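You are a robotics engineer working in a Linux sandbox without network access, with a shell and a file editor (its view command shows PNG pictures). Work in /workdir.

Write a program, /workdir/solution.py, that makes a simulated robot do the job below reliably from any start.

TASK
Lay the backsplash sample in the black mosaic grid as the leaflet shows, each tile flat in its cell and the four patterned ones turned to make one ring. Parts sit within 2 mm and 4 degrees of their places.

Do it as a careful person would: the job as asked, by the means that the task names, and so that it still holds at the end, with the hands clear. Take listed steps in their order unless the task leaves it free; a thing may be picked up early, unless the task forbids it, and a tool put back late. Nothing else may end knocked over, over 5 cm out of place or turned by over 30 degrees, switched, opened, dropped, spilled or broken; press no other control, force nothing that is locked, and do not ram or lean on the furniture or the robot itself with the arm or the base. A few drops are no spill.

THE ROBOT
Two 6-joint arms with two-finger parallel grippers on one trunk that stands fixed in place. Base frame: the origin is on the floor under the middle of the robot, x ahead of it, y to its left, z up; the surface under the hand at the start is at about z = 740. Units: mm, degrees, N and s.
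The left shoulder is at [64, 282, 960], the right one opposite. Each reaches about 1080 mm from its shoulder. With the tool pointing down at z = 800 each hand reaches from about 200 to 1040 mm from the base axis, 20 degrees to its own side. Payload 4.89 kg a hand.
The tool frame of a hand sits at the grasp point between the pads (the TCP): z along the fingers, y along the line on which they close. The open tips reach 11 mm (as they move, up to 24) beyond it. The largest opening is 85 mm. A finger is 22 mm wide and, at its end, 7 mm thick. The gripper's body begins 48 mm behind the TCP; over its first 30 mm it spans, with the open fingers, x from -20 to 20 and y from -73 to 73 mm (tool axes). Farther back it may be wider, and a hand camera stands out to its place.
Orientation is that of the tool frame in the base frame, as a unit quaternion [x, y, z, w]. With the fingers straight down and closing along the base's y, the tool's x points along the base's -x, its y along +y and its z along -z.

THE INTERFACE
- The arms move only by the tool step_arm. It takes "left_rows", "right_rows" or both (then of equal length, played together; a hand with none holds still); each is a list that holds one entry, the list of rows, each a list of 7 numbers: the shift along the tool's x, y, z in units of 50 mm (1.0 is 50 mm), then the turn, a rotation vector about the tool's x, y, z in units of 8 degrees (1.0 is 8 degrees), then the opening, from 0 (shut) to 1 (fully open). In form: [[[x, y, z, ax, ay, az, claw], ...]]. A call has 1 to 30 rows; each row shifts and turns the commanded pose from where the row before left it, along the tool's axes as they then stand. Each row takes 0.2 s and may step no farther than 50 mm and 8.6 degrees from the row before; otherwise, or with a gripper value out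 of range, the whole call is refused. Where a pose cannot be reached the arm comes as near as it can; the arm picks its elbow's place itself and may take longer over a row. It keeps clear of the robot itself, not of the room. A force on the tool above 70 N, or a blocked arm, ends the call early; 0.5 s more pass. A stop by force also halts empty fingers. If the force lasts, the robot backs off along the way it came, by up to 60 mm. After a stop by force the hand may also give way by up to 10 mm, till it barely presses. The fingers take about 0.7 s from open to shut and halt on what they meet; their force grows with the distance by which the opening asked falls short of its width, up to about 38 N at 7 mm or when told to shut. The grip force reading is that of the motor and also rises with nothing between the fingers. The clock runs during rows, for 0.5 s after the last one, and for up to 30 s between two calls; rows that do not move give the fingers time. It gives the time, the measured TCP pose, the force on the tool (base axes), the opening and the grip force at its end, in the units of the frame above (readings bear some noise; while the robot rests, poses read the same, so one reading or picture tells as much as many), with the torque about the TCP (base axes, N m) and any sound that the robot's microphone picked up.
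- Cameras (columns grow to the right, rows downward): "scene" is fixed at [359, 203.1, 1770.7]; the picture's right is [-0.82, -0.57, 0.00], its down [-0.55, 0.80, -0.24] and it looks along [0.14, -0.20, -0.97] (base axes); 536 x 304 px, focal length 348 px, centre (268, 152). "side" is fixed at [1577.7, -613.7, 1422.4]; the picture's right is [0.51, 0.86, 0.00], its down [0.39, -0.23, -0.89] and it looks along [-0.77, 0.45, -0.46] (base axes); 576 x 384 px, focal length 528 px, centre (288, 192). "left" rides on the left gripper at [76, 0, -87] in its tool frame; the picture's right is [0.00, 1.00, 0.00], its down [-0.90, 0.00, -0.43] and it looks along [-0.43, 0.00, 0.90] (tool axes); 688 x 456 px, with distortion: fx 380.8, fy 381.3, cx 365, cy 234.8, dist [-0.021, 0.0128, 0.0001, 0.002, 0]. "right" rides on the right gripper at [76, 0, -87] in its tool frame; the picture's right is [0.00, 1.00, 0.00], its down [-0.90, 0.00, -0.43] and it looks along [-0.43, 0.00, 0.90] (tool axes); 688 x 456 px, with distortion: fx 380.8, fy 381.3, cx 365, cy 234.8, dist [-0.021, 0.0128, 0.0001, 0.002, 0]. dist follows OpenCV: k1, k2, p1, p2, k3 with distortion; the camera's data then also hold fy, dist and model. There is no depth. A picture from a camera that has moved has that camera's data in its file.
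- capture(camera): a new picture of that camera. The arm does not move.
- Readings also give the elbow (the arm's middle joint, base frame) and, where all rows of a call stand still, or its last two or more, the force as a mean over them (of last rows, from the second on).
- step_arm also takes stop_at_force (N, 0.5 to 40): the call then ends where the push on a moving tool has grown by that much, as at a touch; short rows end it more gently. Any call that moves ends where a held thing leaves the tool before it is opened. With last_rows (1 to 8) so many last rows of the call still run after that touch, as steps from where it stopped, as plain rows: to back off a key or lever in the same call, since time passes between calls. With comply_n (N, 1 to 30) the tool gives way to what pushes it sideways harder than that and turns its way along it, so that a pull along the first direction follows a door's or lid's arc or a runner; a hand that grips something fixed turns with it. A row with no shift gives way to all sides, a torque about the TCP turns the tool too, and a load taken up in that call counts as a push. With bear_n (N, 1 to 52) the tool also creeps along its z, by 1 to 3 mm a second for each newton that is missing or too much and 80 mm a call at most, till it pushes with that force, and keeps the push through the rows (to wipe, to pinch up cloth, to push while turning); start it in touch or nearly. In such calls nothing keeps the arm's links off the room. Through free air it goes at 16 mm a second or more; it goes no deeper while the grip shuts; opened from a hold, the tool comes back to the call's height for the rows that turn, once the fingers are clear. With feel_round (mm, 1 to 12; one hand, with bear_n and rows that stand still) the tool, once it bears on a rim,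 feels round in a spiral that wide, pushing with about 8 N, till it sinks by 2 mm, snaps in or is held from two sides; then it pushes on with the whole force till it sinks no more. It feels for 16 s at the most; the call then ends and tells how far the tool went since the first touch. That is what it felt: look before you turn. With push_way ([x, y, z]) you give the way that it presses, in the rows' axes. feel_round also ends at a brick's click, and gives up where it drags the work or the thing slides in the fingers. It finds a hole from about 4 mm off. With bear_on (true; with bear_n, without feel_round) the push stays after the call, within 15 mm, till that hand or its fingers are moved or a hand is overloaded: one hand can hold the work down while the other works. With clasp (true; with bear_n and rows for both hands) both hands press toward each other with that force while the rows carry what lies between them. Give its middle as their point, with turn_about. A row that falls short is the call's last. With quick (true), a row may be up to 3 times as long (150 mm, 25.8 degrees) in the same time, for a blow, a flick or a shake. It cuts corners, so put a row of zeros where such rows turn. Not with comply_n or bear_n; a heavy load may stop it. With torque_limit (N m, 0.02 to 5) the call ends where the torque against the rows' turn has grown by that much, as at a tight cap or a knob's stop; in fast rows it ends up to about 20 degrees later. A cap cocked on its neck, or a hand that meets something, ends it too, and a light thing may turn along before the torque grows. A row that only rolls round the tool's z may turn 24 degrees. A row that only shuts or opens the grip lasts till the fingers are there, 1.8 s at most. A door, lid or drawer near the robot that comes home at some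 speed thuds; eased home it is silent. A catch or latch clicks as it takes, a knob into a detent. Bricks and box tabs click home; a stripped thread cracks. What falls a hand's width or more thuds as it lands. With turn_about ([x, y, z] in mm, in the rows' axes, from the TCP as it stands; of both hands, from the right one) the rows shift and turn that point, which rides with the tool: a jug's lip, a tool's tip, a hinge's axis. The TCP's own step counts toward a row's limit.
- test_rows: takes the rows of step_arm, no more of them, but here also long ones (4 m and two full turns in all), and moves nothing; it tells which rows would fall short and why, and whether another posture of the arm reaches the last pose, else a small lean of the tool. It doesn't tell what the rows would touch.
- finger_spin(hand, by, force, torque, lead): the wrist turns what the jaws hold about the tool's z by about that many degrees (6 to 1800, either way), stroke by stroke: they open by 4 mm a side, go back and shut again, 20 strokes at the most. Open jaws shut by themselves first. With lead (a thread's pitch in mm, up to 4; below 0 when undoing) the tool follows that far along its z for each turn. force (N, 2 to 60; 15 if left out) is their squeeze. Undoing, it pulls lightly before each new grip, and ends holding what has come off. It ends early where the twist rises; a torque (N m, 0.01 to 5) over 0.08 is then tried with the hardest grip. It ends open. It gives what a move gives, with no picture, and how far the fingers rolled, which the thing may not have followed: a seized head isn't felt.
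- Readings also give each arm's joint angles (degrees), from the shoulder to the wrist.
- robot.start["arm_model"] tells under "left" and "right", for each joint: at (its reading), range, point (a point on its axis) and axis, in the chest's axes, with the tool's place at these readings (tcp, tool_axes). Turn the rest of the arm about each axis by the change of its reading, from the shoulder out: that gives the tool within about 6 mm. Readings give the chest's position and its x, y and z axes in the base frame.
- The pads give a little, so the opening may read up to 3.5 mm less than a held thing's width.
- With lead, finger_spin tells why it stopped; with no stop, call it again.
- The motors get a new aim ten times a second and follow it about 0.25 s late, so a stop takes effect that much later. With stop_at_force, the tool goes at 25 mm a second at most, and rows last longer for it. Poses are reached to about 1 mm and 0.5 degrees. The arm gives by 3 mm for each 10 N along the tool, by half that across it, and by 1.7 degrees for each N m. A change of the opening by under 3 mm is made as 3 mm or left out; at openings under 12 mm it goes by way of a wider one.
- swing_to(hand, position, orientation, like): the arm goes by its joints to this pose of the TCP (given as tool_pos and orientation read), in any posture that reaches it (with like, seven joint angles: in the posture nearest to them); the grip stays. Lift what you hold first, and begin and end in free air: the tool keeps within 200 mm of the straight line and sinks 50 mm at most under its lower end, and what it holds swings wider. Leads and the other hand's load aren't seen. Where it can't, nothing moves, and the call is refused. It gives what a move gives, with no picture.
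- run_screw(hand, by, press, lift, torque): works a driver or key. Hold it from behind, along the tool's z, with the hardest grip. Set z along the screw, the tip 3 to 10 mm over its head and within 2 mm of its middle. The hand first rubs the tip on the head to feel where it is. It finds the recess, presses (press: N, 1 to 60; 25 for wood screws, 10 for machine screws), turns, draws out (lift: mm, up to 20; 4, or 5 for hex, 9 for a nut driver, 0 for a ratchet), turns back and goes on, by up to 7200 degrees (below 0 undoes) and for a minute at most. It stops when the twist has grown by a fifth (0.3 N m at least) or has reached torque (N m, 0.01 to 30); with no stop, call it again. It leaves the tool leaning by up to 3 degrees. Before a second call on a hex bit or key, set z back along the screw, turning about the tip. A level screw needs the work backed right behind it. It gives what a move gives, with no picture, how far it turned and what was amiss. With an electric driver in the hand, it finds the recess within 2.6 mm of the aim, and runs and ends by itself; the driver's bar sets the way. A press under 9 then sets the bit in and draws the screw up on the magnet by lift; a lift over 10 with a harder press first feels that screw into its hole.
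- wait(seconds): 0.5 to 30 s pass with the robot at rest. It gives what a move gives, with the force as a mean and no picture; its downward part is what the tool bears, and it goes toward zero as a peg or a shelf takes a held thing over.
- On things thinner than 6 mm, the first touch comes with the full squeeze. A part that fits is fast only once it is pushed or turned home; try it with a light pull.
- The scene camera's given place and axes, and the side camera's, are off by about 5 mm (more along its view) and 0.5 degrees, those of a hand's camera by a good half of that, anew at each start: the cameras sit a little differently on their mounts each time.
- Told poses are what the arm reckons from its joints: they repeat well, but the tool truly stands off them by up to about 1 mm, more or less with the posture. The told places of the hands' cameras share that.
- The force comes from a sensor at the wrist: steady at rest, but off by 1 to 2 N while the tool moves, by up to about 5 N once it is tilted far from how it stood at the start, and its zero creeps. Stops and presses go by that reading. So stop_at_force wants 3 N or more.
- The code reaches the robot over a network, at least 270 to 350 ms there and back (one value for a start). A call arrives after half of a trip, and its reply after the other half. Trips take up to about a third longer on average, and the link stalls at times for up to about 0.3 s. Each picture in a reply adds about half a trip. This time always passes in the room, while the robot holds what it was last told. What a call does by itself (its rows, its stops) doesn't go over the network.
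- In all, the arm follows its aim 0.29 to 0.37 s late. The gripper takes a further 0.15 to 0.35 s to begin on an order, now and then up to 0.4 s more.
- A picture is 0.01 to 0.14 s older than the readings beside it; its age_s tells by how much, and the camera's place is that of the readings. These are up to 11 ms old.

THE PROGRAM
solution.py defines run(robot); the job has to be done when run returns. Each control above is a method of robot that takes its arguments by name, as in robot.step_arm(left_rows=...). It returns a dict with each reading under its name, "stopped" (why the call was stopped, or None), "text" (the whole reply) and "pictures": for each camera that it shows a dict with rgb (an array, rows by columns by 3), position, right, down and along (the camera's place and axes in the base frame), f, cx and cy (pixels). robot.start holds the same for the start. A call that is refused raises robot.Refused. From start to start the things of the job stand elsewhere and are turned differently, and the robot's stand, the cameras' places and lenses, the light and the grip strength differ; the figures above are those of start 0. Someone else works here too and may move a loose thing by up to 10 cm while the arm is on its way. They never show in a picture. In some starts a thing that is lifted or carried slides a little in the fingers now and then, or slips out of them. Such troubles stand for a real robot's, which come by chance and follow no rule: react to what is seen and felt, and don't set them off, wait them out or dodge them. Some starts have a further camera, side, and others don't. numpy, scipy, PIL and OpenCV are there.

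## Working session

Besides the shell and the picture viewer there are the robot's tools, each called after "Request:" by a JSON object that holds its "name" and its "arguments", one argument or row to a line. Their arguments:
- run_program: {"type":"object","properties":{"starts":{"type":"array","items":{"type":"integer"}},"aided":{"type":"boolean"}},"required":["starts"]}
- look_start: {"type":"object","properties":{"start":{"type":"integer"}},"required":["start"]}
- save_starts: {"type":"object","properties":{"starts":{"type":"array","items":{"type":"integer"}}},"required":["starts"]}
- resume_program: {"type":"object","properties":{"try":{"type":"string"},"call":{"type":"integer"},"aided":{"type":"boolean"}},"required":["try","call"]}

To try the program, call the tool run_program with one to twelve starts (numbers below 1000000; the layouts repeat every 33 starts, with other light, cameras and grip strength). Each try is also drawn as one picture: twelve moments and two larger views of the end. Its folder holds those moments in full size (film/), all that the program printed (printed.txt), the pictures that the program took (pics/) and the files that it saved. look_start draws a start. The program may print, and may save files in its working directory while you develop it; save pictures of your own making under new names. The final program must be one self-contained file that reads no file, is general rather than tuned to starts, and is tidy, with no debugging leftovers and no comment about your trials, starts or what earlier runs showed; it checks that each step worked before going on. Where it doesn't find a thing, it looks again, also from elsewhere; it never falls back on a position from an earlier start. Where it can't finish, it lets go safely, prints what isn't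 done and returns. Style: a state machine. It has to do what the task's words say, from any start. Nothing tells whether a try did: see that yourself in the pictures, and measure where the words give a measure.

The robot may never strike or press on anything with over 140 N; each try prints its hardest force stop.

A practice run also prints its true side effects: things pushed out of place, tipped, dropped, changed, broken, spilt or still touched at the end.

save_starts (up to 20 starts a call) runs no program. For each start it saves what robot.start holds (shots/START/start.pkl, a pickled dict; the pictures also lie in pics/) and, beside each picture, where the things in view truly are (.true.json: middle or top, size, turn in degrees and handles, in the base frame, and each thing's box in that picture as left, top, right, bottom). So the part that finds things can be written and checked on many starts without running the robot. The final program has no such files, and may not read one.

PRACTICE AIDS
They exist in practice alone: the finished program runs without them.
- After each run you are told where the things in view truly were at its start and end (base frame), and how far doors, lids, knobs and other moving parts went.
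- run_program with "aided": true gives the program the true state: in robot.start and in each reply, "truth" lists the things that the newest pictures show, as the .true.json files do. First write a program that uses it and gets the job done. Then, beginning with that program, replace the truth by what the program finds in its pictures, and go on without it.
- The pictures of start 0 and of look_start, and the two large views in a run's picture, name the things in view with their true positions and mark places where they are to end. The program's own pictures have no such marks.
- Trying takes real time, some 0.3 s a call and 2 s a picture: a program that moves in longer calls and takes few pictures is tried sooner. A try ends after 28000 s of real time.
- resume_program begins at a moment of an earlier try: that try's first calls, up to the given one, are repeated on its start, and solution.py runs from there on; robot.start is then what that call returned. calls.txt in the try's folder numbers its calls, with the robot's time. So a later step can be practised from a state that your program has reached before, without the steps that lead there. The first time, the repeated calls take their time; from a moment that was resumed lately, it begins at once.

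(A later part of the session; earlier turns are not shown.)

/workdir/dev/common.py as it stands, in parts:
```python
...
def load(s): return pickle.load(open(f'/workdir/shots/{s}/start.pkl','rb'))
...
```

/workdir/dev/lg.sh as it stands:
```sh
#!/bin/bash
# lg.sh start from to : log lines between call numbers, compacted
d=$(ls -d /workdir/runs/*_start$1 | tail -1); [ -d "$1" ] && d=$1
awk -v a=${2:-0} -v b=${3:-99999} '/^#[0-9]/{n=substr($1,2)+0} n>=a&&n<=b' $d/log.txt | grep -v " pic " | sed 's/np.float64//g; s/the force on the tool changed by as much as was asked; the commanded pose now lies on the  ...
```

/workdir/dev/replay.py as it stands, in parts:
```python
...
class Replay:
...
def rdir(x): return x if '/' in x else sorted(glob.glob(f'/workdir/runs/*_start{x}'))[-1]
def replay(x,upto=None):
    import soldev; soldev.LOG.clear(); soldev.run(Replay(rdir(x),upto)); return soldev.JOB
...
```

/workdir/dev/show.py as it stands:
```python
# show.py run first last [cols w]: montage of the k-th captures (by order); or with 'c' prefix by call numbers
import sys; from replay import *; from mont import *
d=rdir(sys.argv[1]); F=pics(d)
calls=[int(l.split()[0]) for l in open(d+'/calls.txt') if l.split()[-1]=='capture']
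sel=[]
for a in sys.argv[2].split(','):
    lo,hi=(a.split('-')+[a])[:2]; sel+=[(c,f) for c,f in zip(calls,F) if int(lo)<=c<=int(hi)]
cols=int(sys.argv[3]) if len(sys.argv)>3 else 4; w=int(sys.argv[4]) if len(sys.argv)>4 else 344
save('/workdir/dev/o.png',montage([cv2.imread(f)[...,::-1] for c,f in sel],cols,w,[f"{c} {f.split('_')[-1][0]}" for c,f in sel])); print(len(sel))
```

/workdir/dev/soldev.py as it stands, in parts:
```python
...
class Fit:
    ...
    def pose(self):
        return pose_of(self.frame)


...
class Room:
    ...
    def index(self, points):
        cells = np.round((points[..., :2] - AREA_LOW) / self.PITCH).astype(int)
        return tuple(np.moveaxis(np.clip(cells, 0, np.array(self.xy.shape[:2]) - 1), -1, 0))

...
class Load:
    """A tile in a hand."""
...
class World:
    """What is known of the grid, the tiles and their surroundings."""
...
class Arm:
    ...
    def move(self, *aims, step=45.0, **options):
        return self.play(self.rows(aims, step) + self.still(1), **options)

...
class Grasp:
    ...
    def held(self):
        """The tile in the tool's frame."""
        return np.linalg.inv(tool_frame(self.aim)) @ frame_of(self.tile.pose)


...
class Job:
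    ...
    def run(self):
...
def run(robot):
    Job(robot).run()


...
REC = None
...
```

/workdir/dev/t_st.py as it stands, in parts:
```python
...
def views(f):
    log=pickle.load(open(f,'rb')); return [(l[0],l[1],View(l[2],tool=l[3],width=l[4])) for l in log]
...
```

```bash
cd /workdir/dev; ./lg.sh 3 45 130 200; python3 - <<'E'
import pickle
s,c=pickle.load(open('/workdir/runs/015_start3/calls.pkl','rb'))
for k in range(55,66):
    n,a,r=c[k]
    if n=='step_arm':
        print(k+1,{x:y for x,y in a.items() if 'rows' not in x},len(a['left_rows'][0]) if 'left_rows' in a else None,r['left_tool_pos'],r['left_ft_force'],r['stopped'] and r['stopped'][:60])
E
```

```text
#48 t=113 CALIBRATE 
#48 t=113 TAKE_STOCK 
   notice 6 known [3 0 2 1] errs [('p' (1.6))]
   notice 7 known [4 0 4 3] errs [('g' (1.8)) ('g' (1.9)) ('b' (2.5)) ('g' (2.5)) ('p' (2.0)) ('b' (143.7))]
   notice 16 known [4 5 4 4] errs [('b' (143.6)) ('b' (2.9)) ('l' (1.8)) ('p' (2.0)) ('g' (2.4)) ('l' (2.5)) ('b' (1.9)) ('p' (2.1)) ('l' (146.5))]
   notice 15 known [4 5 4 4] errs [('b' (142.3))]
   notice 3 known [4 5 4 4] errs [('b' (142.5))]
   notice 1 known [4 5 4 4] errs [('b' (144.4))]
   notice 4 known [4 5 4 4] errs [('b' (142.6)) ('g' (1.8))]
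   notice 2 known [4 5 4 4] errs []
   notice 3 known [4 5 4 4] errs [('b' (141.9))]
   notice 1 known [4 5 4 4] errs []
   notice 5 known [4 5 4 4] errs [('b' (142.4))]
   notice 1 known [4 5 4 4] errs [('b' (142.4))]
#48 t=113 PULL_GRID None left [703.5 -33.2 778.7 3.9] shift [-29.9 -2.1]
   grid [792.0 -28.4 750.2 -0.2 -0.0 93.7] n 824 share 0.96 err [1.0 -1.4 0.2] -0.3
   settled #57 off [-0.2 0.8 0.6 -0.2 -0.1 -0.2]
   #58 stop: stopped in row 6 (left hand): TOUCH [] [703.0 -32.5 779.7] F [-0.4 -0.2 1.8] w 0.0
   feel 8.0 at [703.0 -32.5 779.7 -0.1 -0.1 3.8] F [-0.4 -0.2 1.8]
   #61 stop: stopped in row 2 (left hand): the force on the tool passed its limit at 70 N (the readings are from after the stop); the commanded pose is now the measured one [] [669.3 -34.3 779.8] F [-
   grid [760.5 -29.7 749.9 -0.1 -0.0 93.7] n 738 share 0.92 err [0.5 -0.7 -0.1] -0.3
#65 t=164 PICK patterned [785.8 225.6 745.0 6.0] ('left' 0 0) open 60.0 cost 0 -> cell 3
   notice 3 known [4 5 4 4] errs []
   regrasp [786.2 225.4 764.2 6.1] open 60.0 cost 0 err [0.2 -0.6 0.0] 0.1
   settled #70 off [0.2 -0.3 0.1 -0.1]
   feel -0.1 at [786.1 224.9 764.1 6.0] F [-0.7 -0.1 0.9]
#73 t=179 CARRY 
   held True [0.5 -0.5 -19.9 0.0 -0.3 -0.3] err [0.5 -0.7 -0.9] -0.4
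   grid [760.3 -29.4 750.1 -0.1 -0.0 93.7] n 403 share 0.79 err [0.3 -0.4 0.1] -0.3
#76 t=182 LAY 
   settled #77 off [0.2 -0.1 0.9 0.4 0.1 -0.2]
   feel 0.3 at [784.2 -1.0 781.6 3.8] F [-0.2 0.2 2.1]
#81 t=191 CHECK 
   grid [760.5 -29.3 749.9 -0.1 -0.1 93.7] n 513 share 0.79 err [0.5 -0.3 -0.1] -0.3
   laid 3 shift [-0.2 -0.2 0.8 0.2 0.9 0.1] n 67 share 0.99 true off [-0.8 -0.3 0.0] 0
#82 t=191 PICK patterned [793.6 156.5 745.0 -80.7] ('left' 2 0) open 60.0 cost 0 -> cell 2
   notice 2 known [3 5 4 4] errs []
   regrasp [794.0 156.2 764.2 99.0] open 60.0 cost 0 err [0.0 0.2 0.0] 0.0
   settled #87 off [-0.5 0.2 -0.4 -0.1 0.2 -0.3]
   feel 0.0 at [794.0 156.2 764.2 -0.1 0.2 98.8] F [-0.5 0.6 1.1]
#90 t=207 CARRY 
   held True [0.7 -0.6 -19.9 -0.0 0.2 -0.1] err [0.0 0.2 -0.2] -0.1
   grid [760.5 -29.1 750.5 -0.0 -0.0 93.7] n 450 share 0.91 err [0.5 -0.1 0.5] -0.3
#93 t=210 LAY 
   settled #98 off [0.1 -0.5 0.2 0.2 -0.2 0.0]
   feel 0.4 at [787.8 -54.1 781.6 0.0 -0.0 93.8] F [-0.4 -0.2 2.2]
#102 t=226 CHECK 
   grid [760.5 -29.4 750.2 -0.0 -0.0 93.7] n 674 share 0.91 err [0.5 -0.4 0.2] -0.3
   laid 2 shift [-2.2 0.2 -1.5 0.1 -5.5 -0.7] n 60 share 0.88 true off [-0.1 0.7 0.0] 0
#103 t=226 PICK patterned [677.3 -280.9 745.0 14.4] ('right' 1 0) open 60.0 cost 0 -> cell 0
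   notice 2 known [2 5 4 4] errs []
   regrasp [676.7 -280.7 764.2 104.5] open 60.0 cost 0 err [-0.3 0.3 0.0] 0.5
   settled #110 off [-0.5 0.4 -0.1 0.0 -0.2 -0.1]
   feel -0.1 at [676.2 -280.4 764.1 0.0 -0.2 104.4] F [-0.1 0.3 0.5]
#113 t=246 CARRY 
   held True [-0.5 0.6 -19.3 -0.0 -0.1 0.1] err [0.2 1.0 -0.9] -0.2
   grid [760.4 -28.7 749.9 93.9] n 393 share 0.91 err [0.4 0.3 -0.1] -0.1
#116 t=250 LAY 
   settled #117 off [0.4 -0.3 -0.2 -0.3 -0.1 -0.1]
   feel 0.7 at [732.2 -3.7 781.9 -0.2 -0.0 183.8] F [-1.4 -0.3 1.0]
#121 t=260 CHECK 
   grid [760.2 -28.5 750.0 93.9] n 527 share 0.90 err [0.2 0.5 -0.0] -0.1
   laid 0 shift [0.5 -0.4 0.6 -0.6 0.5 -0.1] n 61 share 0.90 true off [0.5 0.4 0.0] 0
#122 t=260 PICK patterned [858.7 -395.5 745.0 111.4] ('right' 2 0) open 60.0 cost 3 -> cell 1
   notice 3 known [1 5 4 4] errs []
   regrasp [858.1 -395.6 764.2 -69.2] open 60.0 cost 3 err [0.1 0.4 0.0] -0.2
   settled #128 off [-0.3 0.0 0.1 0.2 0.3 0.0]
   feel 0.8 at [858.0 -395.7 765.0 0.2 0.3 -69.2] F [-0.4 -0.1 0.4]
56 {} 3 [704.3, -33.5, 808.7] [-0.7, 0.0, 1.1] None
57 {} 2 [703.3, -32.4, 791.3] [-0.6, -0.3, 1.1] None
58 {'stop_at_force': 4.0} 6 [703.0, -32.5, 779.7] [-0.4, -0.2, 1.8] stopped in row 6 (left hand): the force on the tool changed 
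59 {'bear_n': 11.0, 'push_way': [-0.0020658758152402377, 0.001933755850312083, 0.999995996364699]} 3 [703.0, -32.5, 779.7] [-3.5, 1.5, 10.8] None
60 {'bear_n': 11.0, 'push_way': [-0.0020658758152402377, 0.001933755850312083, 0.999995996364699]} 7 [674.3, -34.3, 779.6] [9.7, 2.0, 12.3] None
61 {'bear_n': 11.0, 'push_way': [-0.0020658758152402377, 0.001933755850312083, 0.999995996364699]} 2 [669.3, -34.3, 779.8] [-1.4, -0.2, 2.5] stopped in row 2 (left hand): the force on the tool passed i
62 {} 4 [669.9, -34.1, 809.0] [-0.3, 0.1, -0.5] None
64 {} 5 [766.5, -27.2, 915.0] [-0.8, -0.2, 0.3] None
```

```bash
cd /workdir/dev; ls ../runs/015_start3/; python3 - <<'E'
import pickle
s,c=pickle.load(open('/workdir/runs/015_start3/calls.pkl','rb'))
for k in (59,60):
    n,a,r=c[k]
    print(a); print(r['text'][:900]); print()
E
sed -n 55,64p ../runs/015_start3/calls.txt; for s in 4 6 ; do grep -A8 PULL_GRID ../runs/015_start$s/log.txt | cut -c1-200; done
```

```text
calls.pkl
calls.txt
film
film.png
log.txt
pics
printed.txt
solution.py
{'left_rows': [[[0.0971425121063417, -0.0002588193480354945, 6.934844499720842e-06, 0.0, 0.0, 0.0, 0.0], [0.09714251210633944, -0.00025881934803564433, 6.934844499720992e-06, 0.0, 0.0, 0.0, 0.0], [0.0971425121063417, -0.0002588193480354945, 6.934844499720842e-06, 0.0, 0.0, 0.0, 0.0], [0.09714251210633945, -0.00025881934803578615, 6.934844499721276e-06, 0.0, 0.0, 0.0, 0.0], [0.0971425121063417, -0.0002588193480354945, 6.934844499720842e-06, 0.0, 0.0, 0.0, 0.0], [0.09714251210633944, -0.00025881934803564433, 6.934844499720992e-06, 0.0, 0.0, 0.0, 0.0], [0.0971425121063417, -0.0002588193480354945, 6.934844499720842e-06, 0.0, 0.0, 0.0, 0.0]]], 'bear_n': 11.0, 'push_way': [-0.0020658758152402377, 0.001933755850312083, 0.999995996364699]}
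t: 158.2
left_tool_pos: [674.3, -34.3, 779.6]
left_orientation: [-0.034, 0.999, -0.002, 0.007]
left_ft_force: [9.7, 2.0, 12.3]
left_ft_torque: [0.11, -0.07, -0.04]
left_gripper_width: 0.0
left_grasp_force: 15.8
left_joint angles: [26.5, 49.3, 0.0, 74.2, 124.4, 90.2, 30.3]
left_elbow: [345.1, 270.0, 1236.9]
right_tool_pos: [329.9, -521.7, 1238.7]
right_orientation: [-0.001, 1.0, 0.003, 0.003]
right_ft_force: [0.0, -0.1, 0.2]
right_ft_torque: [0.02, 0.0, -0.01]
right_gripper_width: 85.2
right_grasp_force: 0.0
right_joint angles: [-48.7, -29.2, 0.0, 96.7, 67.5, 89.6, -48.7]
right_elbow: [-71.8, -260.0, 1331.0]
left joints allow a turn about the tool's z of: [200.0, -140.0]
chest position: [-0.1, 0.1, 960.2]
chest axes: [[1.0, 0.0, 0.0], [0.0, 1.0, -0.0001], [0.0, 0.0001, 1.0]]

{'left_rows': [[[0.052435238474273775, -0.0017821703196538963, -0.0007189023236812243, 0.0, 0.0, 0.0, 0.0], [0.05243523847427377, -0.0017821703196537544, -0.0007189023236812249, 0.0, 0.0, 0.0, 0.0]]], 'bear_n': 11.0, 'push_way': [-0.0020658758152402377, 0.001933755850312083, 0.999995996364699]}
t: 159.8
left_tool_pos: [669.3, -34.3, 779.8]
left_orientation: [-0.034, 0.999, -0.002, 0.006]
left_ft_force: [-1.4, -0.2, 2.5]
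left_ft_torque: [0.01, 0.07, 0.02]
left_gripper_width: 0.0
left_grasp_force: 19.6
left_joint angles: [26.6, 48.9, 0.0, 75.1, 124.7, 90.2, 30.5]
left_elbow: [343.0, 269.8, 1239.2]
right_tool_pos: [329.8, -521.7, 1238.7]
right_orientation: [-0.001, 1.0, 0.003, 0.003]
right_ft_force: [0.1, -0.2, 0.1]
right_ft_torque: [0.04, 0.01, -0.01]
right_gripper_width: 85.2
right_grasp_force: 0.0
right_joint angles: [-48.7, -29.2, 0.0, 96.7, 67.5, 89.6, -48.7]
right_elbow: [-71.8, -260.0, 1331.0]
left joints allow a turn about the tool's z of: [200.0, -140.0]
chest position: [-0.2, 0.1, 960.2]
chest axes: [[1.0, 0.0, 0.0001], [0.0, 1.0, 0.0], [-0.0001, 0.0, 1.0]]
stops so far: 1, the hardest at 70 N
stopped in row 2 (left hand): the force on the tool passed its limit at 70 N (

55 149.2 s step_arm
56 150.8 s step_arm
57 152.2 s step_arm
58 154.3 s step_arm
59 155.8 s step_arm
60 158.2 s step_arm
61 159.8 s step_arm
62 161.6 s step_arm
63 162.1 s test_rows
64 164.1 s step_arm
#83 t=191 cpu=63 PULL_GRID None right [736.5, -19.1, 778.7, 0.0, 0.0, -5.3] shift [-79.7, 7.4] margin 6.0
   #88 pic right
   grid [824.5, -27.5, 749.9, 0.0, 0.1, 84.7] n 795 share 0.97 err [-0.5, -0.5, -0.1] -0.3 tilt 0
   settled #92 off [0.6, -0.2, 0.2, -0.4, -0.2, -0.2]
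   #93 stop: stopped in row 6 (right hand): the force on the tool changed by as much as was asked; the commanded pose now lies on the row's line, as far along as the tool got [] [736.9, -19.1, 779.0] 
   feel 7.3 at [736.9, -19.1, 779.0, -0.4, -0.2, -5.5] F [0.7, 0.7, 2.0]
   #100 pic right
   grid [741.8, -20.9, 749.9, 0.0, 0.1, 84.2] n 771 share 0.94 err [-1.2, -0.9, -0.1] 0.2 tilt 0
#100 t=219 cpu=64 PICK patterned [715.5, -234.9, 745.0, 0.0, 0.0, -131.8] ('right', 3, 0) open 60.0 cost 0 -> cell 1 margin 6.0
#46 t=103 cpu=62 PULL_GRID None left [774.4, -42.5, 778.7, 0.0, 0.0, 0.9] shift [-120.0, -2.0] margin 6.0
   #51 pic left
   grid [861.0, -41.3, 749.9, -0.1, -0.1, 91.1] n 815 share 0.96 err [-0.0, -0.3, -0.1] 0.1 tilt 0
   settled #55 off [-0.2, -0.5, 0.4, -0.2, -0.2, 0.3]
   #56 stop: stopped in row 6 (left hand): the force on the tool changed by as much as was asked; the commanded pose now lies on the row's line, as far along as the tool got [] [774.4, -43.7, 779.5] F
   feel 7.8 at [774.4, -43.7, 779.5, -0.2, -0.1, 1.3] F [-0.6, 0.2, 0.6]
   #63 pic left
   grid [740.5, -43.0, 749.1, -0.4, -0.1, 90.9] n 753 share 0.94 err [-0.5, 0.0, 0.1] -0.1 tilt 0
#63 t=160 cpu=63 PICK patterned [823.2, 241.9, 745.0, 0.0, 0.0, 18.5] ('left', 2, 0) open 60.0 cost 0 -> cell 3 margin 6.0
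```

```bash
cd /workdir/dev; python3 show.py 6 51,63,437-461 3 459; ls ../runs/015_start6/film | head -30
```

```text
7
00_0s.png
01_47s.png
02_72s.png
03_128s.png
04_167s.png
05_209s.png
06_264s.png
07_330s.png
08_408s.png
09_574s.png
10_714s.png
11_853s.png
```

View /workdir/dev/o.png

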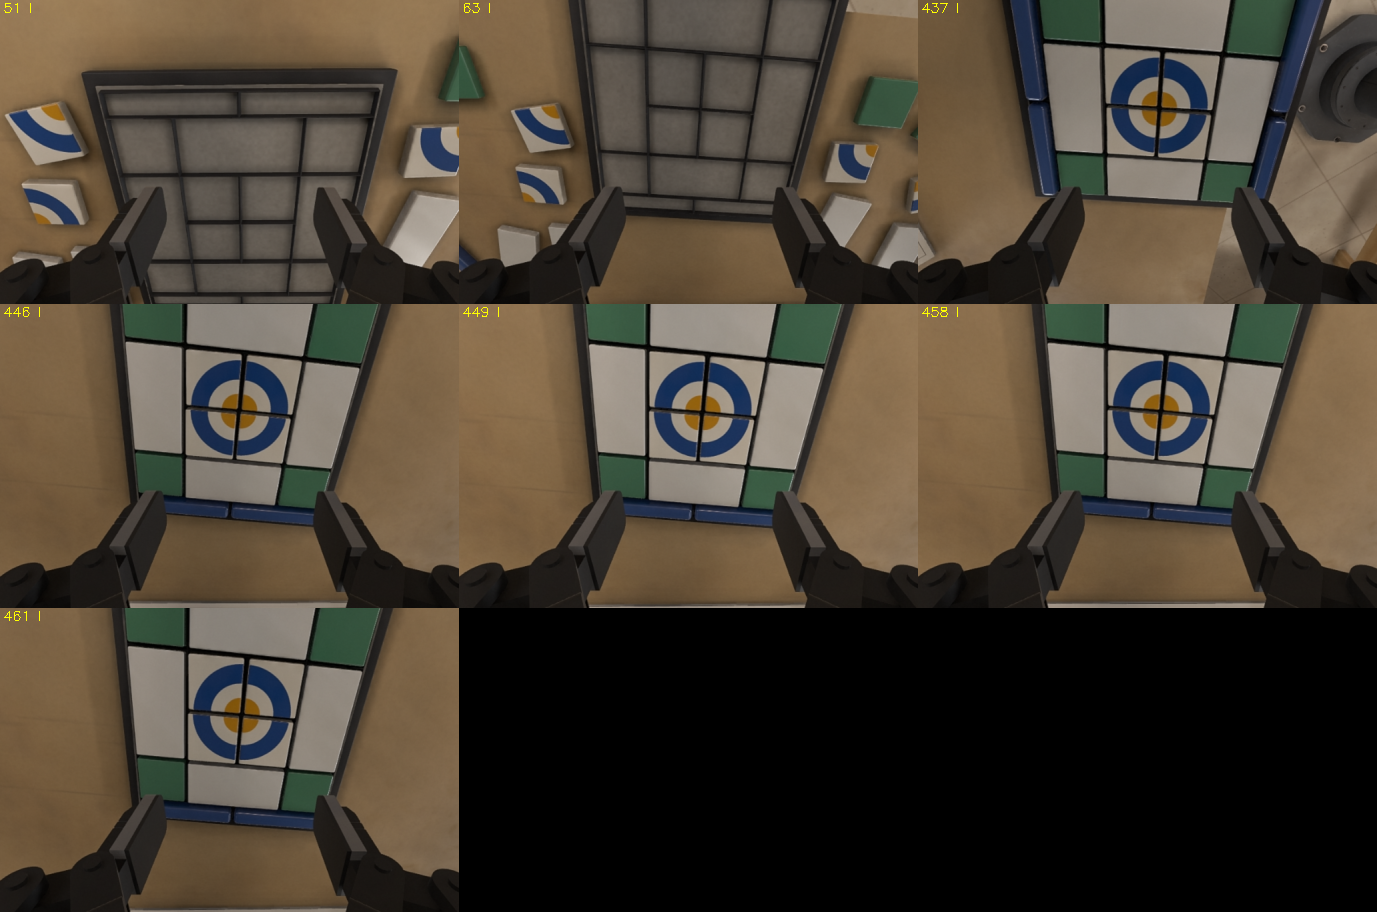

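View /workdir/runs/015_start6/film.png

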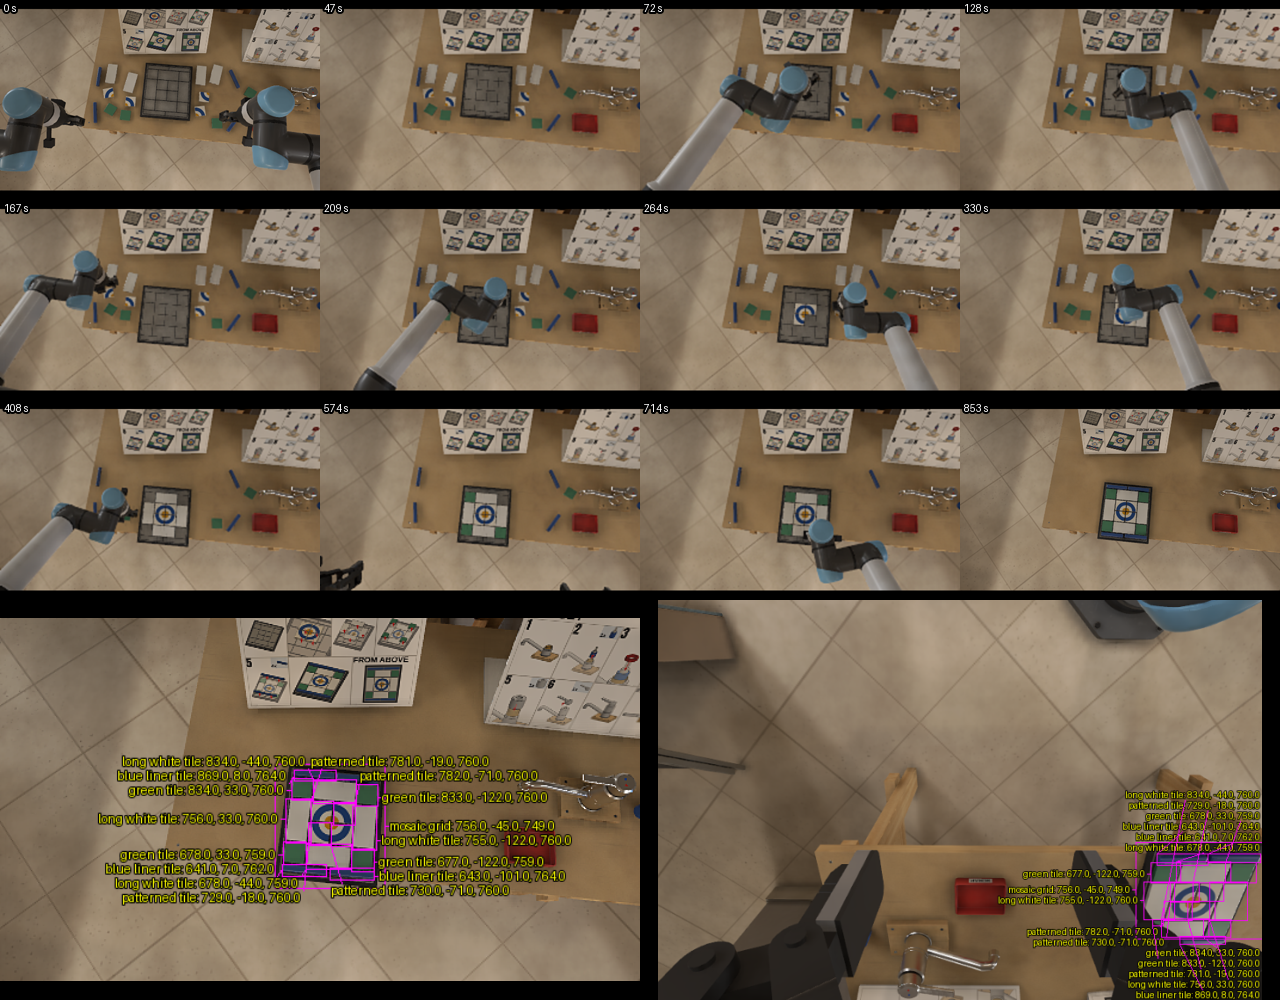

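```bash
cd /workdir/dev; grep "laid 1[2-5]" ../runs/015_start*/log.txt | sed 's/..\/runs\/015_//; s/log.txt://' | cut -c1-150; time python3 - <<'E'
from replay import *
import soldev as S, pickle
j=replay('6',48)
w=j.world; r=w.room
print(w.grid)
for y in (-300,-150,-45,60,200):
    xs=np.arange(500,760,5.); v=r.inland[r.index(np.c_[xs,np.full(len(xs),y)])]
    print(y, xs[(v>0).argmax()])
E
```

```text
start2/   laid 13 shift [1.2, -0.2, 1.7, 0.1, -2.5, -0.3] n 150 share 1.00 true off [0.5, 0.9, 0.0] -1 tilt 0
start2/   laid 12 shift [2.4, 0.1, 1.9, 0.1, -1.6, 0.1] n 150 share 1.00 true off [-0.2, 0.4, 0.0] 0 tilt 0
start2/   laid 14 shift [-0.8, 0.7, 1.7, 0.1, 2.2, -0.1] n 150 share 1.00 true off [1.3, -0.5, 0.0] 1 tilt 0
start2/   laid 15 shift [2.2, -0.6, 4.8, -0.3, -2.9, 0.4] n 148 share 0.99 true off [-69.2, 78.9, 0.0] -0 tilt 0
start21/   laid 14 shift [2.0, -0.7, 2.5, 0.2, -3.6, -0.2] n 150 share 1.00 true off [0.0, -0.5, 0.0] -0 tilt 0
start21/   laid 12 shift [-2.6, 0.4, 3.6, -0.1, 1.0, 0.4] n 150 share 1.00 true off [-0.1, 0.6, 0.0] 0 tilt 0
start21/   laid 15 shift [0.8, 0.8, 1.8, -0.4, -3.0, 0.0] n 150 share 1.00 true off [0.8, 226.7, 0.0] 0 tilt 0
start21/   laid 13 shift [1.9, -0.9, 2.0, 0.1, -0.6, -0.1] n 150 share 1.00 true off [0.4, -0.5, 0.0] -0 tilt 0
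start28/   laid 12 shift [0.1, -0.1, 2.8, 0.2, -2.6, 0.1] n 148 share 0.99 true off [-364.3, -13.4, -15.0] 88 tilt 0
start28/   laid 15 shift [-0.6, -0.3, 2.5, -0.4, 3.8, -0.4] n 150 share 1.00 true off [0.1, -0.5, 0.0] 0 tilt 0
start28/   laid 13 shift [0.7, 0.5, 2.8, 0.2, -3.4, 0.2] n 150 share 1.00 true off [0.4, 0.7, 0.0] 0 tilt 0
start28/   laid 14 shift [0.0, 0.6, 3.2, 0.1, 3.0, -0.3] n 150 share 1.00 true off [0.7, 1.5, 0.0] 0 tilt 0
start3/   laid 12 shift [0.3, -0.3, 2.3, 0.3, -3.8, 0.1] n 150 share 1.00 true off [-0.3, 0.5, 0.0] 0 tilt 0
start3/   laid 13 shift [0.9, -0.7, 2.3, 0.0, -3.1, 0.2] n 150 share 1.00 true off [0.5, 0.1, 1.0] 0 tilt 0
start3/   laid 14 shift [0.6, 0.1, 2.7, 0.1, -4.8, -0.2] n 148 share 0.99 true off [-6.9, 103.2, 0.0] 0 tilt 0
start3/   laid 15 shift [0.1, -0.7, 2.9, 0.2, -3.3, -0.4] n 150 share 1.00 true off [0.3, -0.8, 0.0] 0 tilt 0
start30/   laid 14 shift [-2.3, -0.5, 3.1, -0.1, 3.2, 0.2] n 150 share 1.00 true off [0.6, -0.4, 0.0] 0 tilt 0
start30/   laid 12 shift [2.3, 0.3, 3.0, 0.1, -1.8, 0.1] n 150 share 1.00 true off [-0.9, 0.4, 0.0] 0 tilt 0
start30/   laid 13 shift [0.4, -0.1, 1.7, -0.1, -4.9, -0.2] n 150 share 1.00 true off [0.5, 1.2, 0.0] 0 tilt 0
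start30/   laid 15 shift [2.7, -0.2, 3.4, -0.1, -1.9, 0.3] n 144 share 1.00 true off [-73.0, 74.9, 0.0] 0 tilt 0
start4/   laid 15 shift [0.4, 0.2, 2.0, 0.3, -4.2, -0.4] n 150 share 1.00 true off [0.9, 1.5, 0.0] -0 tilt 0
start4/   laid 14 shift [-0.9, 0.7, 2.8, -0.3, 0.8, -0.0] n 136 share 0.91 true off [227.9, -20.8, 0.0] -0 tilt 0
start4/   laid 12 shift [0.4, 0.0, 1.9, 0.2, 4.2, -0.3] n 150 share 1.00 true off [0.6, 1.2, 0.0] -0 tilt 0
start4/   laid 13 shift [1.1, 0.5, 2.3, -0.4, -2.7, -0.1] n 150 share 1.00 true off [-0.1, -0.4, 0.0] -0 tilt 0
start6/   laid 14 shift [-1.5, -0.9, 3.3, 0.1, 0.2, 0.3] n 137 share 0.91 true off [0.3, -4.8, 1.0] 0 tilt 3
start6/   laid 15 shift [-0.7, -1.3, 2.8, -0.1, 3.0, 0.2] n 150 share 1.00 true off [-226.0, -8.2, 1.0] 0 tilt 3
start6/   laid 12 shift [0.7, 1.0, 1.6, -0.2, -0.1, -0.2] n 146 share 0.97 true off [-1.2, 0.3, -1.0] 0 tilt 0
start6/   laid 13 shift [-2.4, -0.1, 3.4, -0.4, 0.5, -0.2] n 150 share 1.00 true off [0.5, 0.3, 1.0] -0 tilt 0
start8/   laid 12 shift [0.1, -0.3, 2.7, -0.3, -3.5, -0.3] n 149 share 0.99 true off [-0.1, -0.5, 0.0] 0 tilt 0
start8/   laid 15 shift [-0.2, -0.3, 2.9, 0.3, -3.3, -0.0] n 150 share 1.00 true off [-0.3, -0.6, 0.0] 0 tilt 0
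start8/   laid 14 shift [-0.4, -0.2, 3.4, 0.6, 3.0, -0.4] n 150 share 1.00 true off [103.7, 3.6, 0.0] 0 tilt 0
start8/   laid 13 shift [-0.9, -0.6, 3.0, 0.5, 3.2, -0.0] n 150 share 1.00 true off [-0.3, 0.4, 0.0] 0 tilt 0
ev.py", line 1532, in <genexpr>
    way = next((way for way in itertools.islice(ways, 6) if arm.can_follow(way)), None)
                                                            ~~~~~~~~~~~~~~^^^^^
  File "/workdir/dev/soldev.py", line 1026, in can_follow
    reply = self.robot.test_rows(**{self.side + "_rows": [rows]})
  File "/workdir/dev/soldev.py", line 1936, in call
    reply = getattr(self._r, name)(**k)
  File "/workdir/dev/replay.py", line 11, in call
    if self.k>=self.upto: raise End(f'end at {self.k}')
                          ^^^^^^^^^^^^^^^^^^^^^^^^^^^^^
replay.End: end at 48

calls 48 pics 20 t 133 cpu 54
[862.38138399 -41.11389707 750.           0.           0.
   1.58704996]
-300 630.0
-150 635.0
-45 635.0
60 635.0
200 635.0
real	0m47.990s
user	0m51.745s
sys	0m3.151s
```

```bash
cd /workdir/dev; for s in 6 2 21 30; do echo == $s; ./lg.sh $s 0 9999 200 | awk '/PICK/{p=($0~/liner/)} p' | grep -E "PICK|held|feel|TROUBLE|laid" | cut -c1-135; done
```

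```text
== 6
#362 t=690 PICK blue liner [738.3 -366.1 748.0 147.0] ('right' 0 0) open 28.0 cost 0 -> cell 14
   feel 0.2 at [736.7 -365.3 773.0 -0.3 -0.2 147.4] F [0.3 -0.6 1.2]
   held True [3.7 -0.4 -26.9 0.0 -2.0 -0.3] err [1.9 4.6 -2.0] -0.8
   feel -0.1 at [629.1 -98.8 790.1 -0.1 -1.9 91.1] F [0.8 -0.9 0.6]
   laid 14 shift [-1.5 -0.9 3.3 0.1 0.2 0.3] n 137 share 0.91 true off [0.3 -4.8 1.0] 0 tilt 3
#380 t=723 PICK blue liner [959.3 -366.8 748.0 25.2] ('right' 0 -22) open 28.0 cost 12 -> cell 15
   feel 0.0 at [941.2 -374.2 772.8 -0.1 0.1 25.5] F [0.2 -0.4 1.0]
   held True [18.7 0.0 -24.3 0.0 1.7 -0.1] err [230.4 4.4 21.9] -0.7 tilt 3
   feel -0.4 at [856.3 -112.2 789.7 0.2 1.9 91.0] F [0.4 -1.0 0.1]
   laid 15 shift [-0.7 -1.3 2.8 -0.1 3.0 0.2] n 150 share 1.00 true off [-226.0 -8.2 1.0] 0 tilt 3
#397 t=749 PICK blue liner [718.7 287.6 748.0 12.0] ('left' 0 0) open 28.0 cost 0 -> cell 12
   feel 0.0 at [719.7 287.9 772.8 -0.3 0.3 11.7] F [-0.2 -0.1 0.5]
   held True [0.5 -0.6 -27.4 0.0 0.6 0.3] err [0.1 2.2 -2.0] 0.0 tilt 1
   feel -0.1 at [625.2 5.9 790.3 -0.0 0.6 90.6] F [0.2 0.1 -0.4]
   laid 12 shift [0.7 1.0 1.6 -0.2 -0.1 -0.2] n 146 share 0.97 true off [-1.2 0.3 -1.0] 0
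#417 t=783 PICK blue liner [901.7 302.7 748.0 2.1] ('left' 0 0) open 28.0 cost 0 -> cell 13
   feel 0.1 at [899.6 301.1 772.9 -0.2 -0.1 2.2] F [-0.2 0.1 -0.2]
   held True [-1.0 -0.4 -25.0 0.0 1.1 0.0] err [-0.8 -0.1 -0.1] -0.2
   feel 0.5 at [853.7 10.8 790.5 -0.1 1.2 91.2] F [-0.5 0.0 0.0]
   laid 13 shift [-2.4 -0.1 3.4 -0.4 0.5 -0.2] n 150 share 1.00 true off [0.5 0.3 1.0] -0
   feel -0.1 at [584.0 -45.5 755.1 -0.2 -0.1 0.7] F [-0.7 -0.2 -0.1]
   feel 0.3 at [598.9 -45.4 755.5 -0.1 0.3 0.2] F [-0.5 -0.6 0.4]
== 2
#171 t=342 PICK blue liner [912.5 -280.0 748.0 40.0] ('right' 0 0) open 28.0 cost 0 -> cell None
   feel -0.5 at [914.0 -279.5 772.3 0.4 -0.1 43.1] F [-0.3 -0.5 1.4]
   held True [-0.5 -0.7 -27.5 -0.0 -1.2 -0.5] err [-1.4 0.6 -3.2] -0.4 tilt 1
   feel 0.5 at [879.4 -278.9 776.0 0.2 -1.2 103.1] F [-0.3 0.0 0.6]
   feel 6.5 at [1039.0 -247.2 775.6 25.4 4.3 10.1] F [1.0 0.7 2.2]
#290 t=556 PICK blue liner [494.3 194.3 748.0 36.0] ('left' 0 0) open 28.0 cost 0 -> cell 13
   feel 0.3 at [496.6 199.9 773.1 0.2 0.1 36.4] F [-0.4 -0.3 0.9]
   held True [-2.0 0.6 -24.9 -0.0 1.2 0.1] err [-0.4 0.5 -0.7] 0.3
   feel -0.2 at [778.4 110.5 789.8 0.9 -0.9 -47.6] F [-0.7 0.2 0.0]
   laid 13 shift [1.2 -0.2 1.7 0.1 -2.5 -0.3] n 150 share 1.00 true off [0.5 0.9 0.0] -1
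#311 t=594 PICK blue liner [731.6 320.1 748.0 36.5] ('left' 0 -22) open 28.0 cost 18 -> cell 12
   feel 0.1 at [716.7 310.2 772.9 -0.2 -0.2 37.4] F [-0.1 0.2 0.9]
   held True [23.1 0.6 -27.1 -0.0 0.1 -0.1] err [3.5 -3.3 -2.3] 0.3
   feel 2.2 at [595.3 -27.4 792.2 0.1 -0.0 -47.5] F [1.1 -1.0 1.3]
   laid 12 shift [2.4 0.1 1.9 0.1 -1.6 0.1] n 150 share 1.00 true off [-0.2 0.4 0.0] 0
#328 t=624 PICK blue liner [879.1 -281.6 748.0 101.9] ('right' 0 0) open 28.0 cost 0 -> cell 14
   feel 0.4 at [878.4 -280.6 773.2 0.0 -0.0 101.3] F [-0.6 -0.5 1.0]
   held True [-0.4 -1.0 -26.5 0.0 -0.4 -0.4] err [-1.2 -0.7 -1.2] 0.1
   feel 1.8 at [678.8 -121.1 791.7 0.3 -0.1 132.9] F [0.2 -0.9 1.7]
   laid 14 shift [-0.8 0.7 1.7 0.1 2.2 -0.1] n 150 share 1.00 true off [1.3 -0.5 0.0] 1
   feel 6.8 at [961.0 -155.0 781.5 14.5 4.3 16.2] F [0.7 -0.1 1.0]
#362 t=688 PICK blue liner [919.2 -156.4 748.0 43.9] ('right' 0 -22) open 28.0 cost 11 -> cell 15
   feel 0.1 at [905.6 -170.0 772.9 -0.1 -0.0 43.9] F [-0.2 -0.5 1.2]
   held True [23.6 -0.8 -25.9 0.0 4.0 -0.2] err [72.0 -81.3 23.9] 0.4
   feel 2.6 at [831.5 52.7 793.2 2.7 -3.0 -47.4] F [0.0 -0.7 1.7]
  TROUBLE the blue liner tile stays 2.6 mm short of its place
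   held True [20.7 -0.7 -27.1 -0.0 0.1 -0.4] err [196.2 49.2 23.3] 89.1
   feel -0.3 at [864.0 -82.9 774.7 0.4 0.2 42.8] F [-0.5 -0.3 0.6]
#384 t=730 PICK blue liner [880.0 -70.0 748.0 42.4] ('right' 0 -12) open 28.0 cost 7 -> cell 15
   feel 0.3 at [869.4 -78.7 773.1 -0.2 -0.2 42.6] F [-0.1 -0.5 1.2]
   held True [12.9 -0.9 -25.3 0.0 1.3 -0.6] err [69.5 -80.6 23.7] -0.4
   feel 0.1 at [839.0 44.1 790.1 0.9 -0.8 -46.8] F [-0.8 -1.0 0.3]
   laid 15 shift [2.2 -0.6 4.8 -0.3 -2.9 0.4] n 148 share 0.99 true off [-69.2 78.9 0.0] -0
== 21
#294 t=562 PICK blue liner [356.1 -187.2 748.0 2.3] ('left' 2 0) open 28.0 cost 0 -> cell 14
   feel -0.3 at [355.1 -189.0 772.5 0.2 0.3 -177.3] F [0.0 0.6 0.2]
   held True [-0.7 -0.5 -24.4 0.0 1.3 -0.2] err [0.9 -0.9 -0.3] -0.6
   feel 0.4 at [576.4 122.9 790.4 -0.9 -0.3 -179.9] F [-0.4 0.3 -0.5]
   laid 14 shift [2.0 -0.7 2.5 0.2 -3.6 -0.2] n 150 share 1.00 true off [0.0 -0.5 0.0] -0
#313 t=597 PICK blue liner [290.0 -12.8 748.0 94.4] ('left' 2 0) open 28.0 cost 0 -> cell 12
   feel -0.3 at [290.4 -13.1 772.5 -0.3 -0.2 -85.6] F [-0.1 0.1 0.4]
   held True [0.1 -0.6 -24.8 0.0 1.5 -0.3] err [0.3 -0.0 -0.5] -0.0
   feel 0.0 at [680.4 124.3 790.1 1.4 -0.3 0.3] F [0.3 0.5 -0.3]
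   laid 12 shift [-2.6 0.4 3.6 -0.1 1.0 0.4] n 150 share 1.00 true off [-0.1 0.6 0.0] 0
   feel 7.1 at [946.9 -35.1 782.2 24.0 10.6 23.2] F [-0.3 -0.9 0.9]
#347 t=666 PICK blue liner [865.0 -35.0 748.0 170.0] ('right' 0 12) open 28.0 cost 10 -> cell 15
   feel 0.2 at [852.5 -31.8 773.0 0.2 -0.0 172.4] F [0.7 -0.6 0.2]
   held True [-12.3 0.8 -27.6 -0.0 -0.2 -0.3] err [-0.2 -226.9 23.0] -0.5
   feel -0.5 at [564.2 -103.0 790.1 0.2 -0.2 180.2] F [0.0 -1.0 -0.2]
   laid 15 shift [0.8 0.8 1.8 -0.4 -3.0 0.0] n 150 share 1.00 true off [0.8 226.7 0.0] 0
   feel 7.2 at [997.2 -126.2 782.3 24.5 7.9 17.2] F [0.2 -1.2 1.5]
   feel 7.3 at [982.8 -124.8 782.4 24.7 8.0 17.9] F [0.7 -1.1 1.2]
   feel 7.4 at [982.4 -125.4 782.5 24.9 8.1 17.8] F [0.2 -1.0 1.1]
   feel 6.2 at [979.9 -121.8 781.9 32.1 10.6 63.3] F [0.3 -1.3 1.7]
   feel 7.2 at [983.1 -125.1 782.3 24.6 7.9 17.9] F [0.5 -0.6 0.7]
   feel 6.4 at [980.2 -123.4 782.1 32.0 10.5 62.7] F [-0.2 -1.1 1.7]
   feel 7.4 at [944.7 -120.3 782.1 13.9 4.6 18.4] F [0.5 -0.9 1.4]
   feel 7.4 at [932.9 -119.5 782.1 14.3 4.9 19.2] F [-2.6 -1.8 7.1]
   feel 7.3 at [928.8 -119.9 782.4 24.6 8.5 19.0] F [-1.0 -1.6 3.0]
#479 t=946 PICK blue liner [913.2 -109.0 748.0 96.4] ('right' 0 0) open 28.0 cost 29 -> cell 13
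   feel 0.5 at [912.9 -107.3 773.3 -0.0 0.2 96.3] F [0.9 -0.6 0.6]
   held True [-10.2 1.0 -25.6 -0.0 -5.7 -0.0] err [6.7 0.9 -0.5] 0.6
   held True [-8.7 1.2 -25.9 0.0 -5.7 -0.5] err [5.7 0.2 -0.0] -0.8 tilt 6
   feel 6.3 at [670.2 -102.4 797.2 5.8 0.0 180.1] F [1.1 -0.4 0.1]
  TROUBLE the blue liner tile stays 6.3 mm short of its place
   held True [-2.7 1.2 -26.2 -0.0 -4.6 -0.1] err [0.4 0.5 -1.0] 0.1 tilt 5
   feel 2.8 at [675.7 -158.6 776.7 4.9 -0.2 180.1] F [0.6 -0.4 -0.6]
  TROUBLE the blue liner tile stays 2.8 mm short of its place
   held True [-2.6 1.1 -27.0 -0.0 -3.8 -0.1] err [-0.0 -0.1 -1.9] -0.5 tilt 4
   feel 1.0 at [675.7 -158.8 775.8 3.7 0.0 180.1] F [0.4 -0.6 0.9]
#510 t=994 PICK blue liner [680.0 -160.0 748.0 179.7] ('left' 0 0) open 28.0 cost 0 -> cell 13
   feel 0.9 at [679.3 -158.7 773.7 -0.5 0.1 -180.3] F [-0.2 0.0 0.6]
   held True [0.5 -0.3 -26.3 0.0 -0.9 0.1] err [-0.6 -0.8 -2.5] -0.3
   feel -0.2 at [681.4 -105.0 789.8 0.6 -0.0 -180.1] F [0.2 -0.3 0.3]
   laid 13 shift [1.9 -0.9 2.0 0.1 -0.6 -0.1] n 150 share 1.00 true off [0.4 -0.5 0.0] -0
== 30
#286 t=554 PICK blue liner [442.1 175.7 748.0 46.1] ('left' 0 0) open 28.0 cost 0 -> cell 14
   feel 0.1 at [442.7 180.4 772.9 0.4 0.0 46.0] F [-0.2 0.5 0.3]
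   held True [-1.0 0.3 -27.6 -0.0 0.9 -0.3] err [-1.3 2.4 -3.0] -0.2
   feel 0.3 at [653.4 -152.2 790.9 -0.7 0.8 135.1] F [-1.4 1.6 1.0]
   laid 14 shift [-2.3 -0.5 3.1 -0.1 3.2 0.2] n 150 share 1.00 true off [0.6 -0.4 0.0] 0
#306 t=588 PICK blue liner [504.2 134.6 748.0 163.0] ('left' 2 0) open 28.0 cost 0 -> cell 12
   feel 0.1 at [503.1 135.4 772.9 0.0 0.1 -17.0] F [0.0 0.3 0.7]
   held True [-1.0 0.7 -27.5 -0.0 -0.8 0.2] err [0.5 -0.9 -2.6] -0.2
   feel 0.0 at [581.6 -81.1 790.5 -0.8 0.6 -44.9] F [-0.3 0.6 -0.1]
   laid 12 shift [2.3 0.3 3.0 0.1 -1.8 0.1] n 150 share 1.00 true off [-0.9 0.4 0.0] 0
#323 t=618 PICK blue liner [932.5 -315.0 748.0 165.0] ('right' 2 0) open 28.0 cost 0 -> cell 13
   feel 0.2 at [932.1 -315.3 773.0 -0.1 -0.2 -16.6] F [-0.3 -1.6 0.1]
   held True [1.5 -0.7 -26.4 0.0 -1.0 -0.4] err [-0.5 -1.4 -2.4] -0.5
   feel 0.3 at [741.4 82.5 790.3 -0.7 0.7 -45.2] F [-0.7 -1.8 0.5]
   laid 13 shift [0.4 -0.1 1.7 -0.1 -4.9 -0.2] n 150 share 1.00 true off [0.5 1.2 0.0] 0
   feel 6.8 at [1016.4 -222.5 781.9 25.7 5.4 11.5] F [-1.1 -1.5 2.0]
#363 t=702 PICK blue liner [932.5 -207.5 748.0 40.0] ('right' 0 -22) open 28.0 cost 11 -> cell 15
   feel -0.2 at [916.0 -221.1 772.6 0.3 -0.1 39.6] F [-0.9 -1.8 1.1]
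   held True [22.2 -0.6 -26.4 0.0 0.2 0.0] err [73.8 -76.6 23.2] -0.5
   feel -0.5 at [799.7 23.5 789.3 0.4 -0.4 -44.9] F [0.1 -2.0 0.7]
   laid 15 shift [2.7 -0.2 3.4 -0.1 -1.9 0.3] n 144 share 1.00 true off [-73.0 74.9 0.0] 0
```

```bash
cd /workdir/dev; cp soldev.py soldev015.py
cat > dump.py <<'E'
# dump.py module rundir : samples of held / laid measurements from a replay
import sys, copy, pickle, importlib, numpy as np
from replay import Replay, rdir
S=importlib.import_module(sys.argv[1]); d=rdir(sys.argv[2]); OUT=[]
def vs(v):
    return dict(picture=dict(rgb=v.rgb.astype(np.uint8),f=v.focal[0],fy=v.focal[1],cx=v.centre[0]+.5,cy=v.centre[1]+.5,dist=v.dist,position=v.frame[:3,3],right=v.frame[:3,0],down=v.frame[:3,1],along=v.frame[:3,2]),tool=v.tool,width=S.JOB.arm.width,bench=v.bench)
def ws():
    w=S.JOB.world
    return dict(grid=w.grid.copy(),filled=set(w.filled),tiles=[(t.kind.name,t.pose.copy()) for t in w.tiles],truth=S.REC.truth,call=len(S.REC.calls))
m=S.Load.measure
def measure(l,view):
    e=dict(what='held',kind=l.tile.kind.name,quarter=l.quarter,held=l.held.copy(),view=vs(view),cell=S.JOB.move.cell,**ws()); ok=m(l,view); e['out']=l.held.copy(); OUT.append(e); return ok
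S.Load.measure=measure
sl=S.World.see_laid
def see_laid(w,views,cell,*a,**k):
    OUT.append(dict(what='laid',cell=cell,view=vs(views[0]),**ws())); return sl(w,views,cell,*a,**k)
S.World.see_laid=see_laid
S.run(Replay(d)); pickle.dump(OUT,open('cache/d_'+d.split('/')[-1]+'.pkl','wb')); print(d,len(OUT))
E
export OMP_NUM_THREADS=1; time (for s in 6 2 21 30 3 4 8 28; do echo $s; done | xargs -P2 -I{} python3 dump.py soldev015 {} 2>&1 | grep -E "^/|calls|End")
```

```text
calls 406 pics 78 t 764 cpu 71
/workdir/runs/015_start2 35
calls 463 pics 104 t 852 cpu 128
/workdir/runs/015_start6 32
calls 535 pics 94 t 1038 cpu 91
/workdir/runs/015_start21 37
calls 387 pics 74 t 743 cpu 73
/workdir/runs/015_start30 32
calls 408 pics 77 t 746 cpu 67
/workdir/runs/015_start4 34
calls 424 pics 89 t 818 cpu 107
/workdir/runs/015_start3 32
calls 400 pics 77 t 799 cpu 77
/workdir/runs/015_start8 32
calls 478 pics 86 t 971 cpu 90
/workdir/runs/015_start28 32
real	6m8.590s
user	11m31.019s
sys	0m19.151s
```

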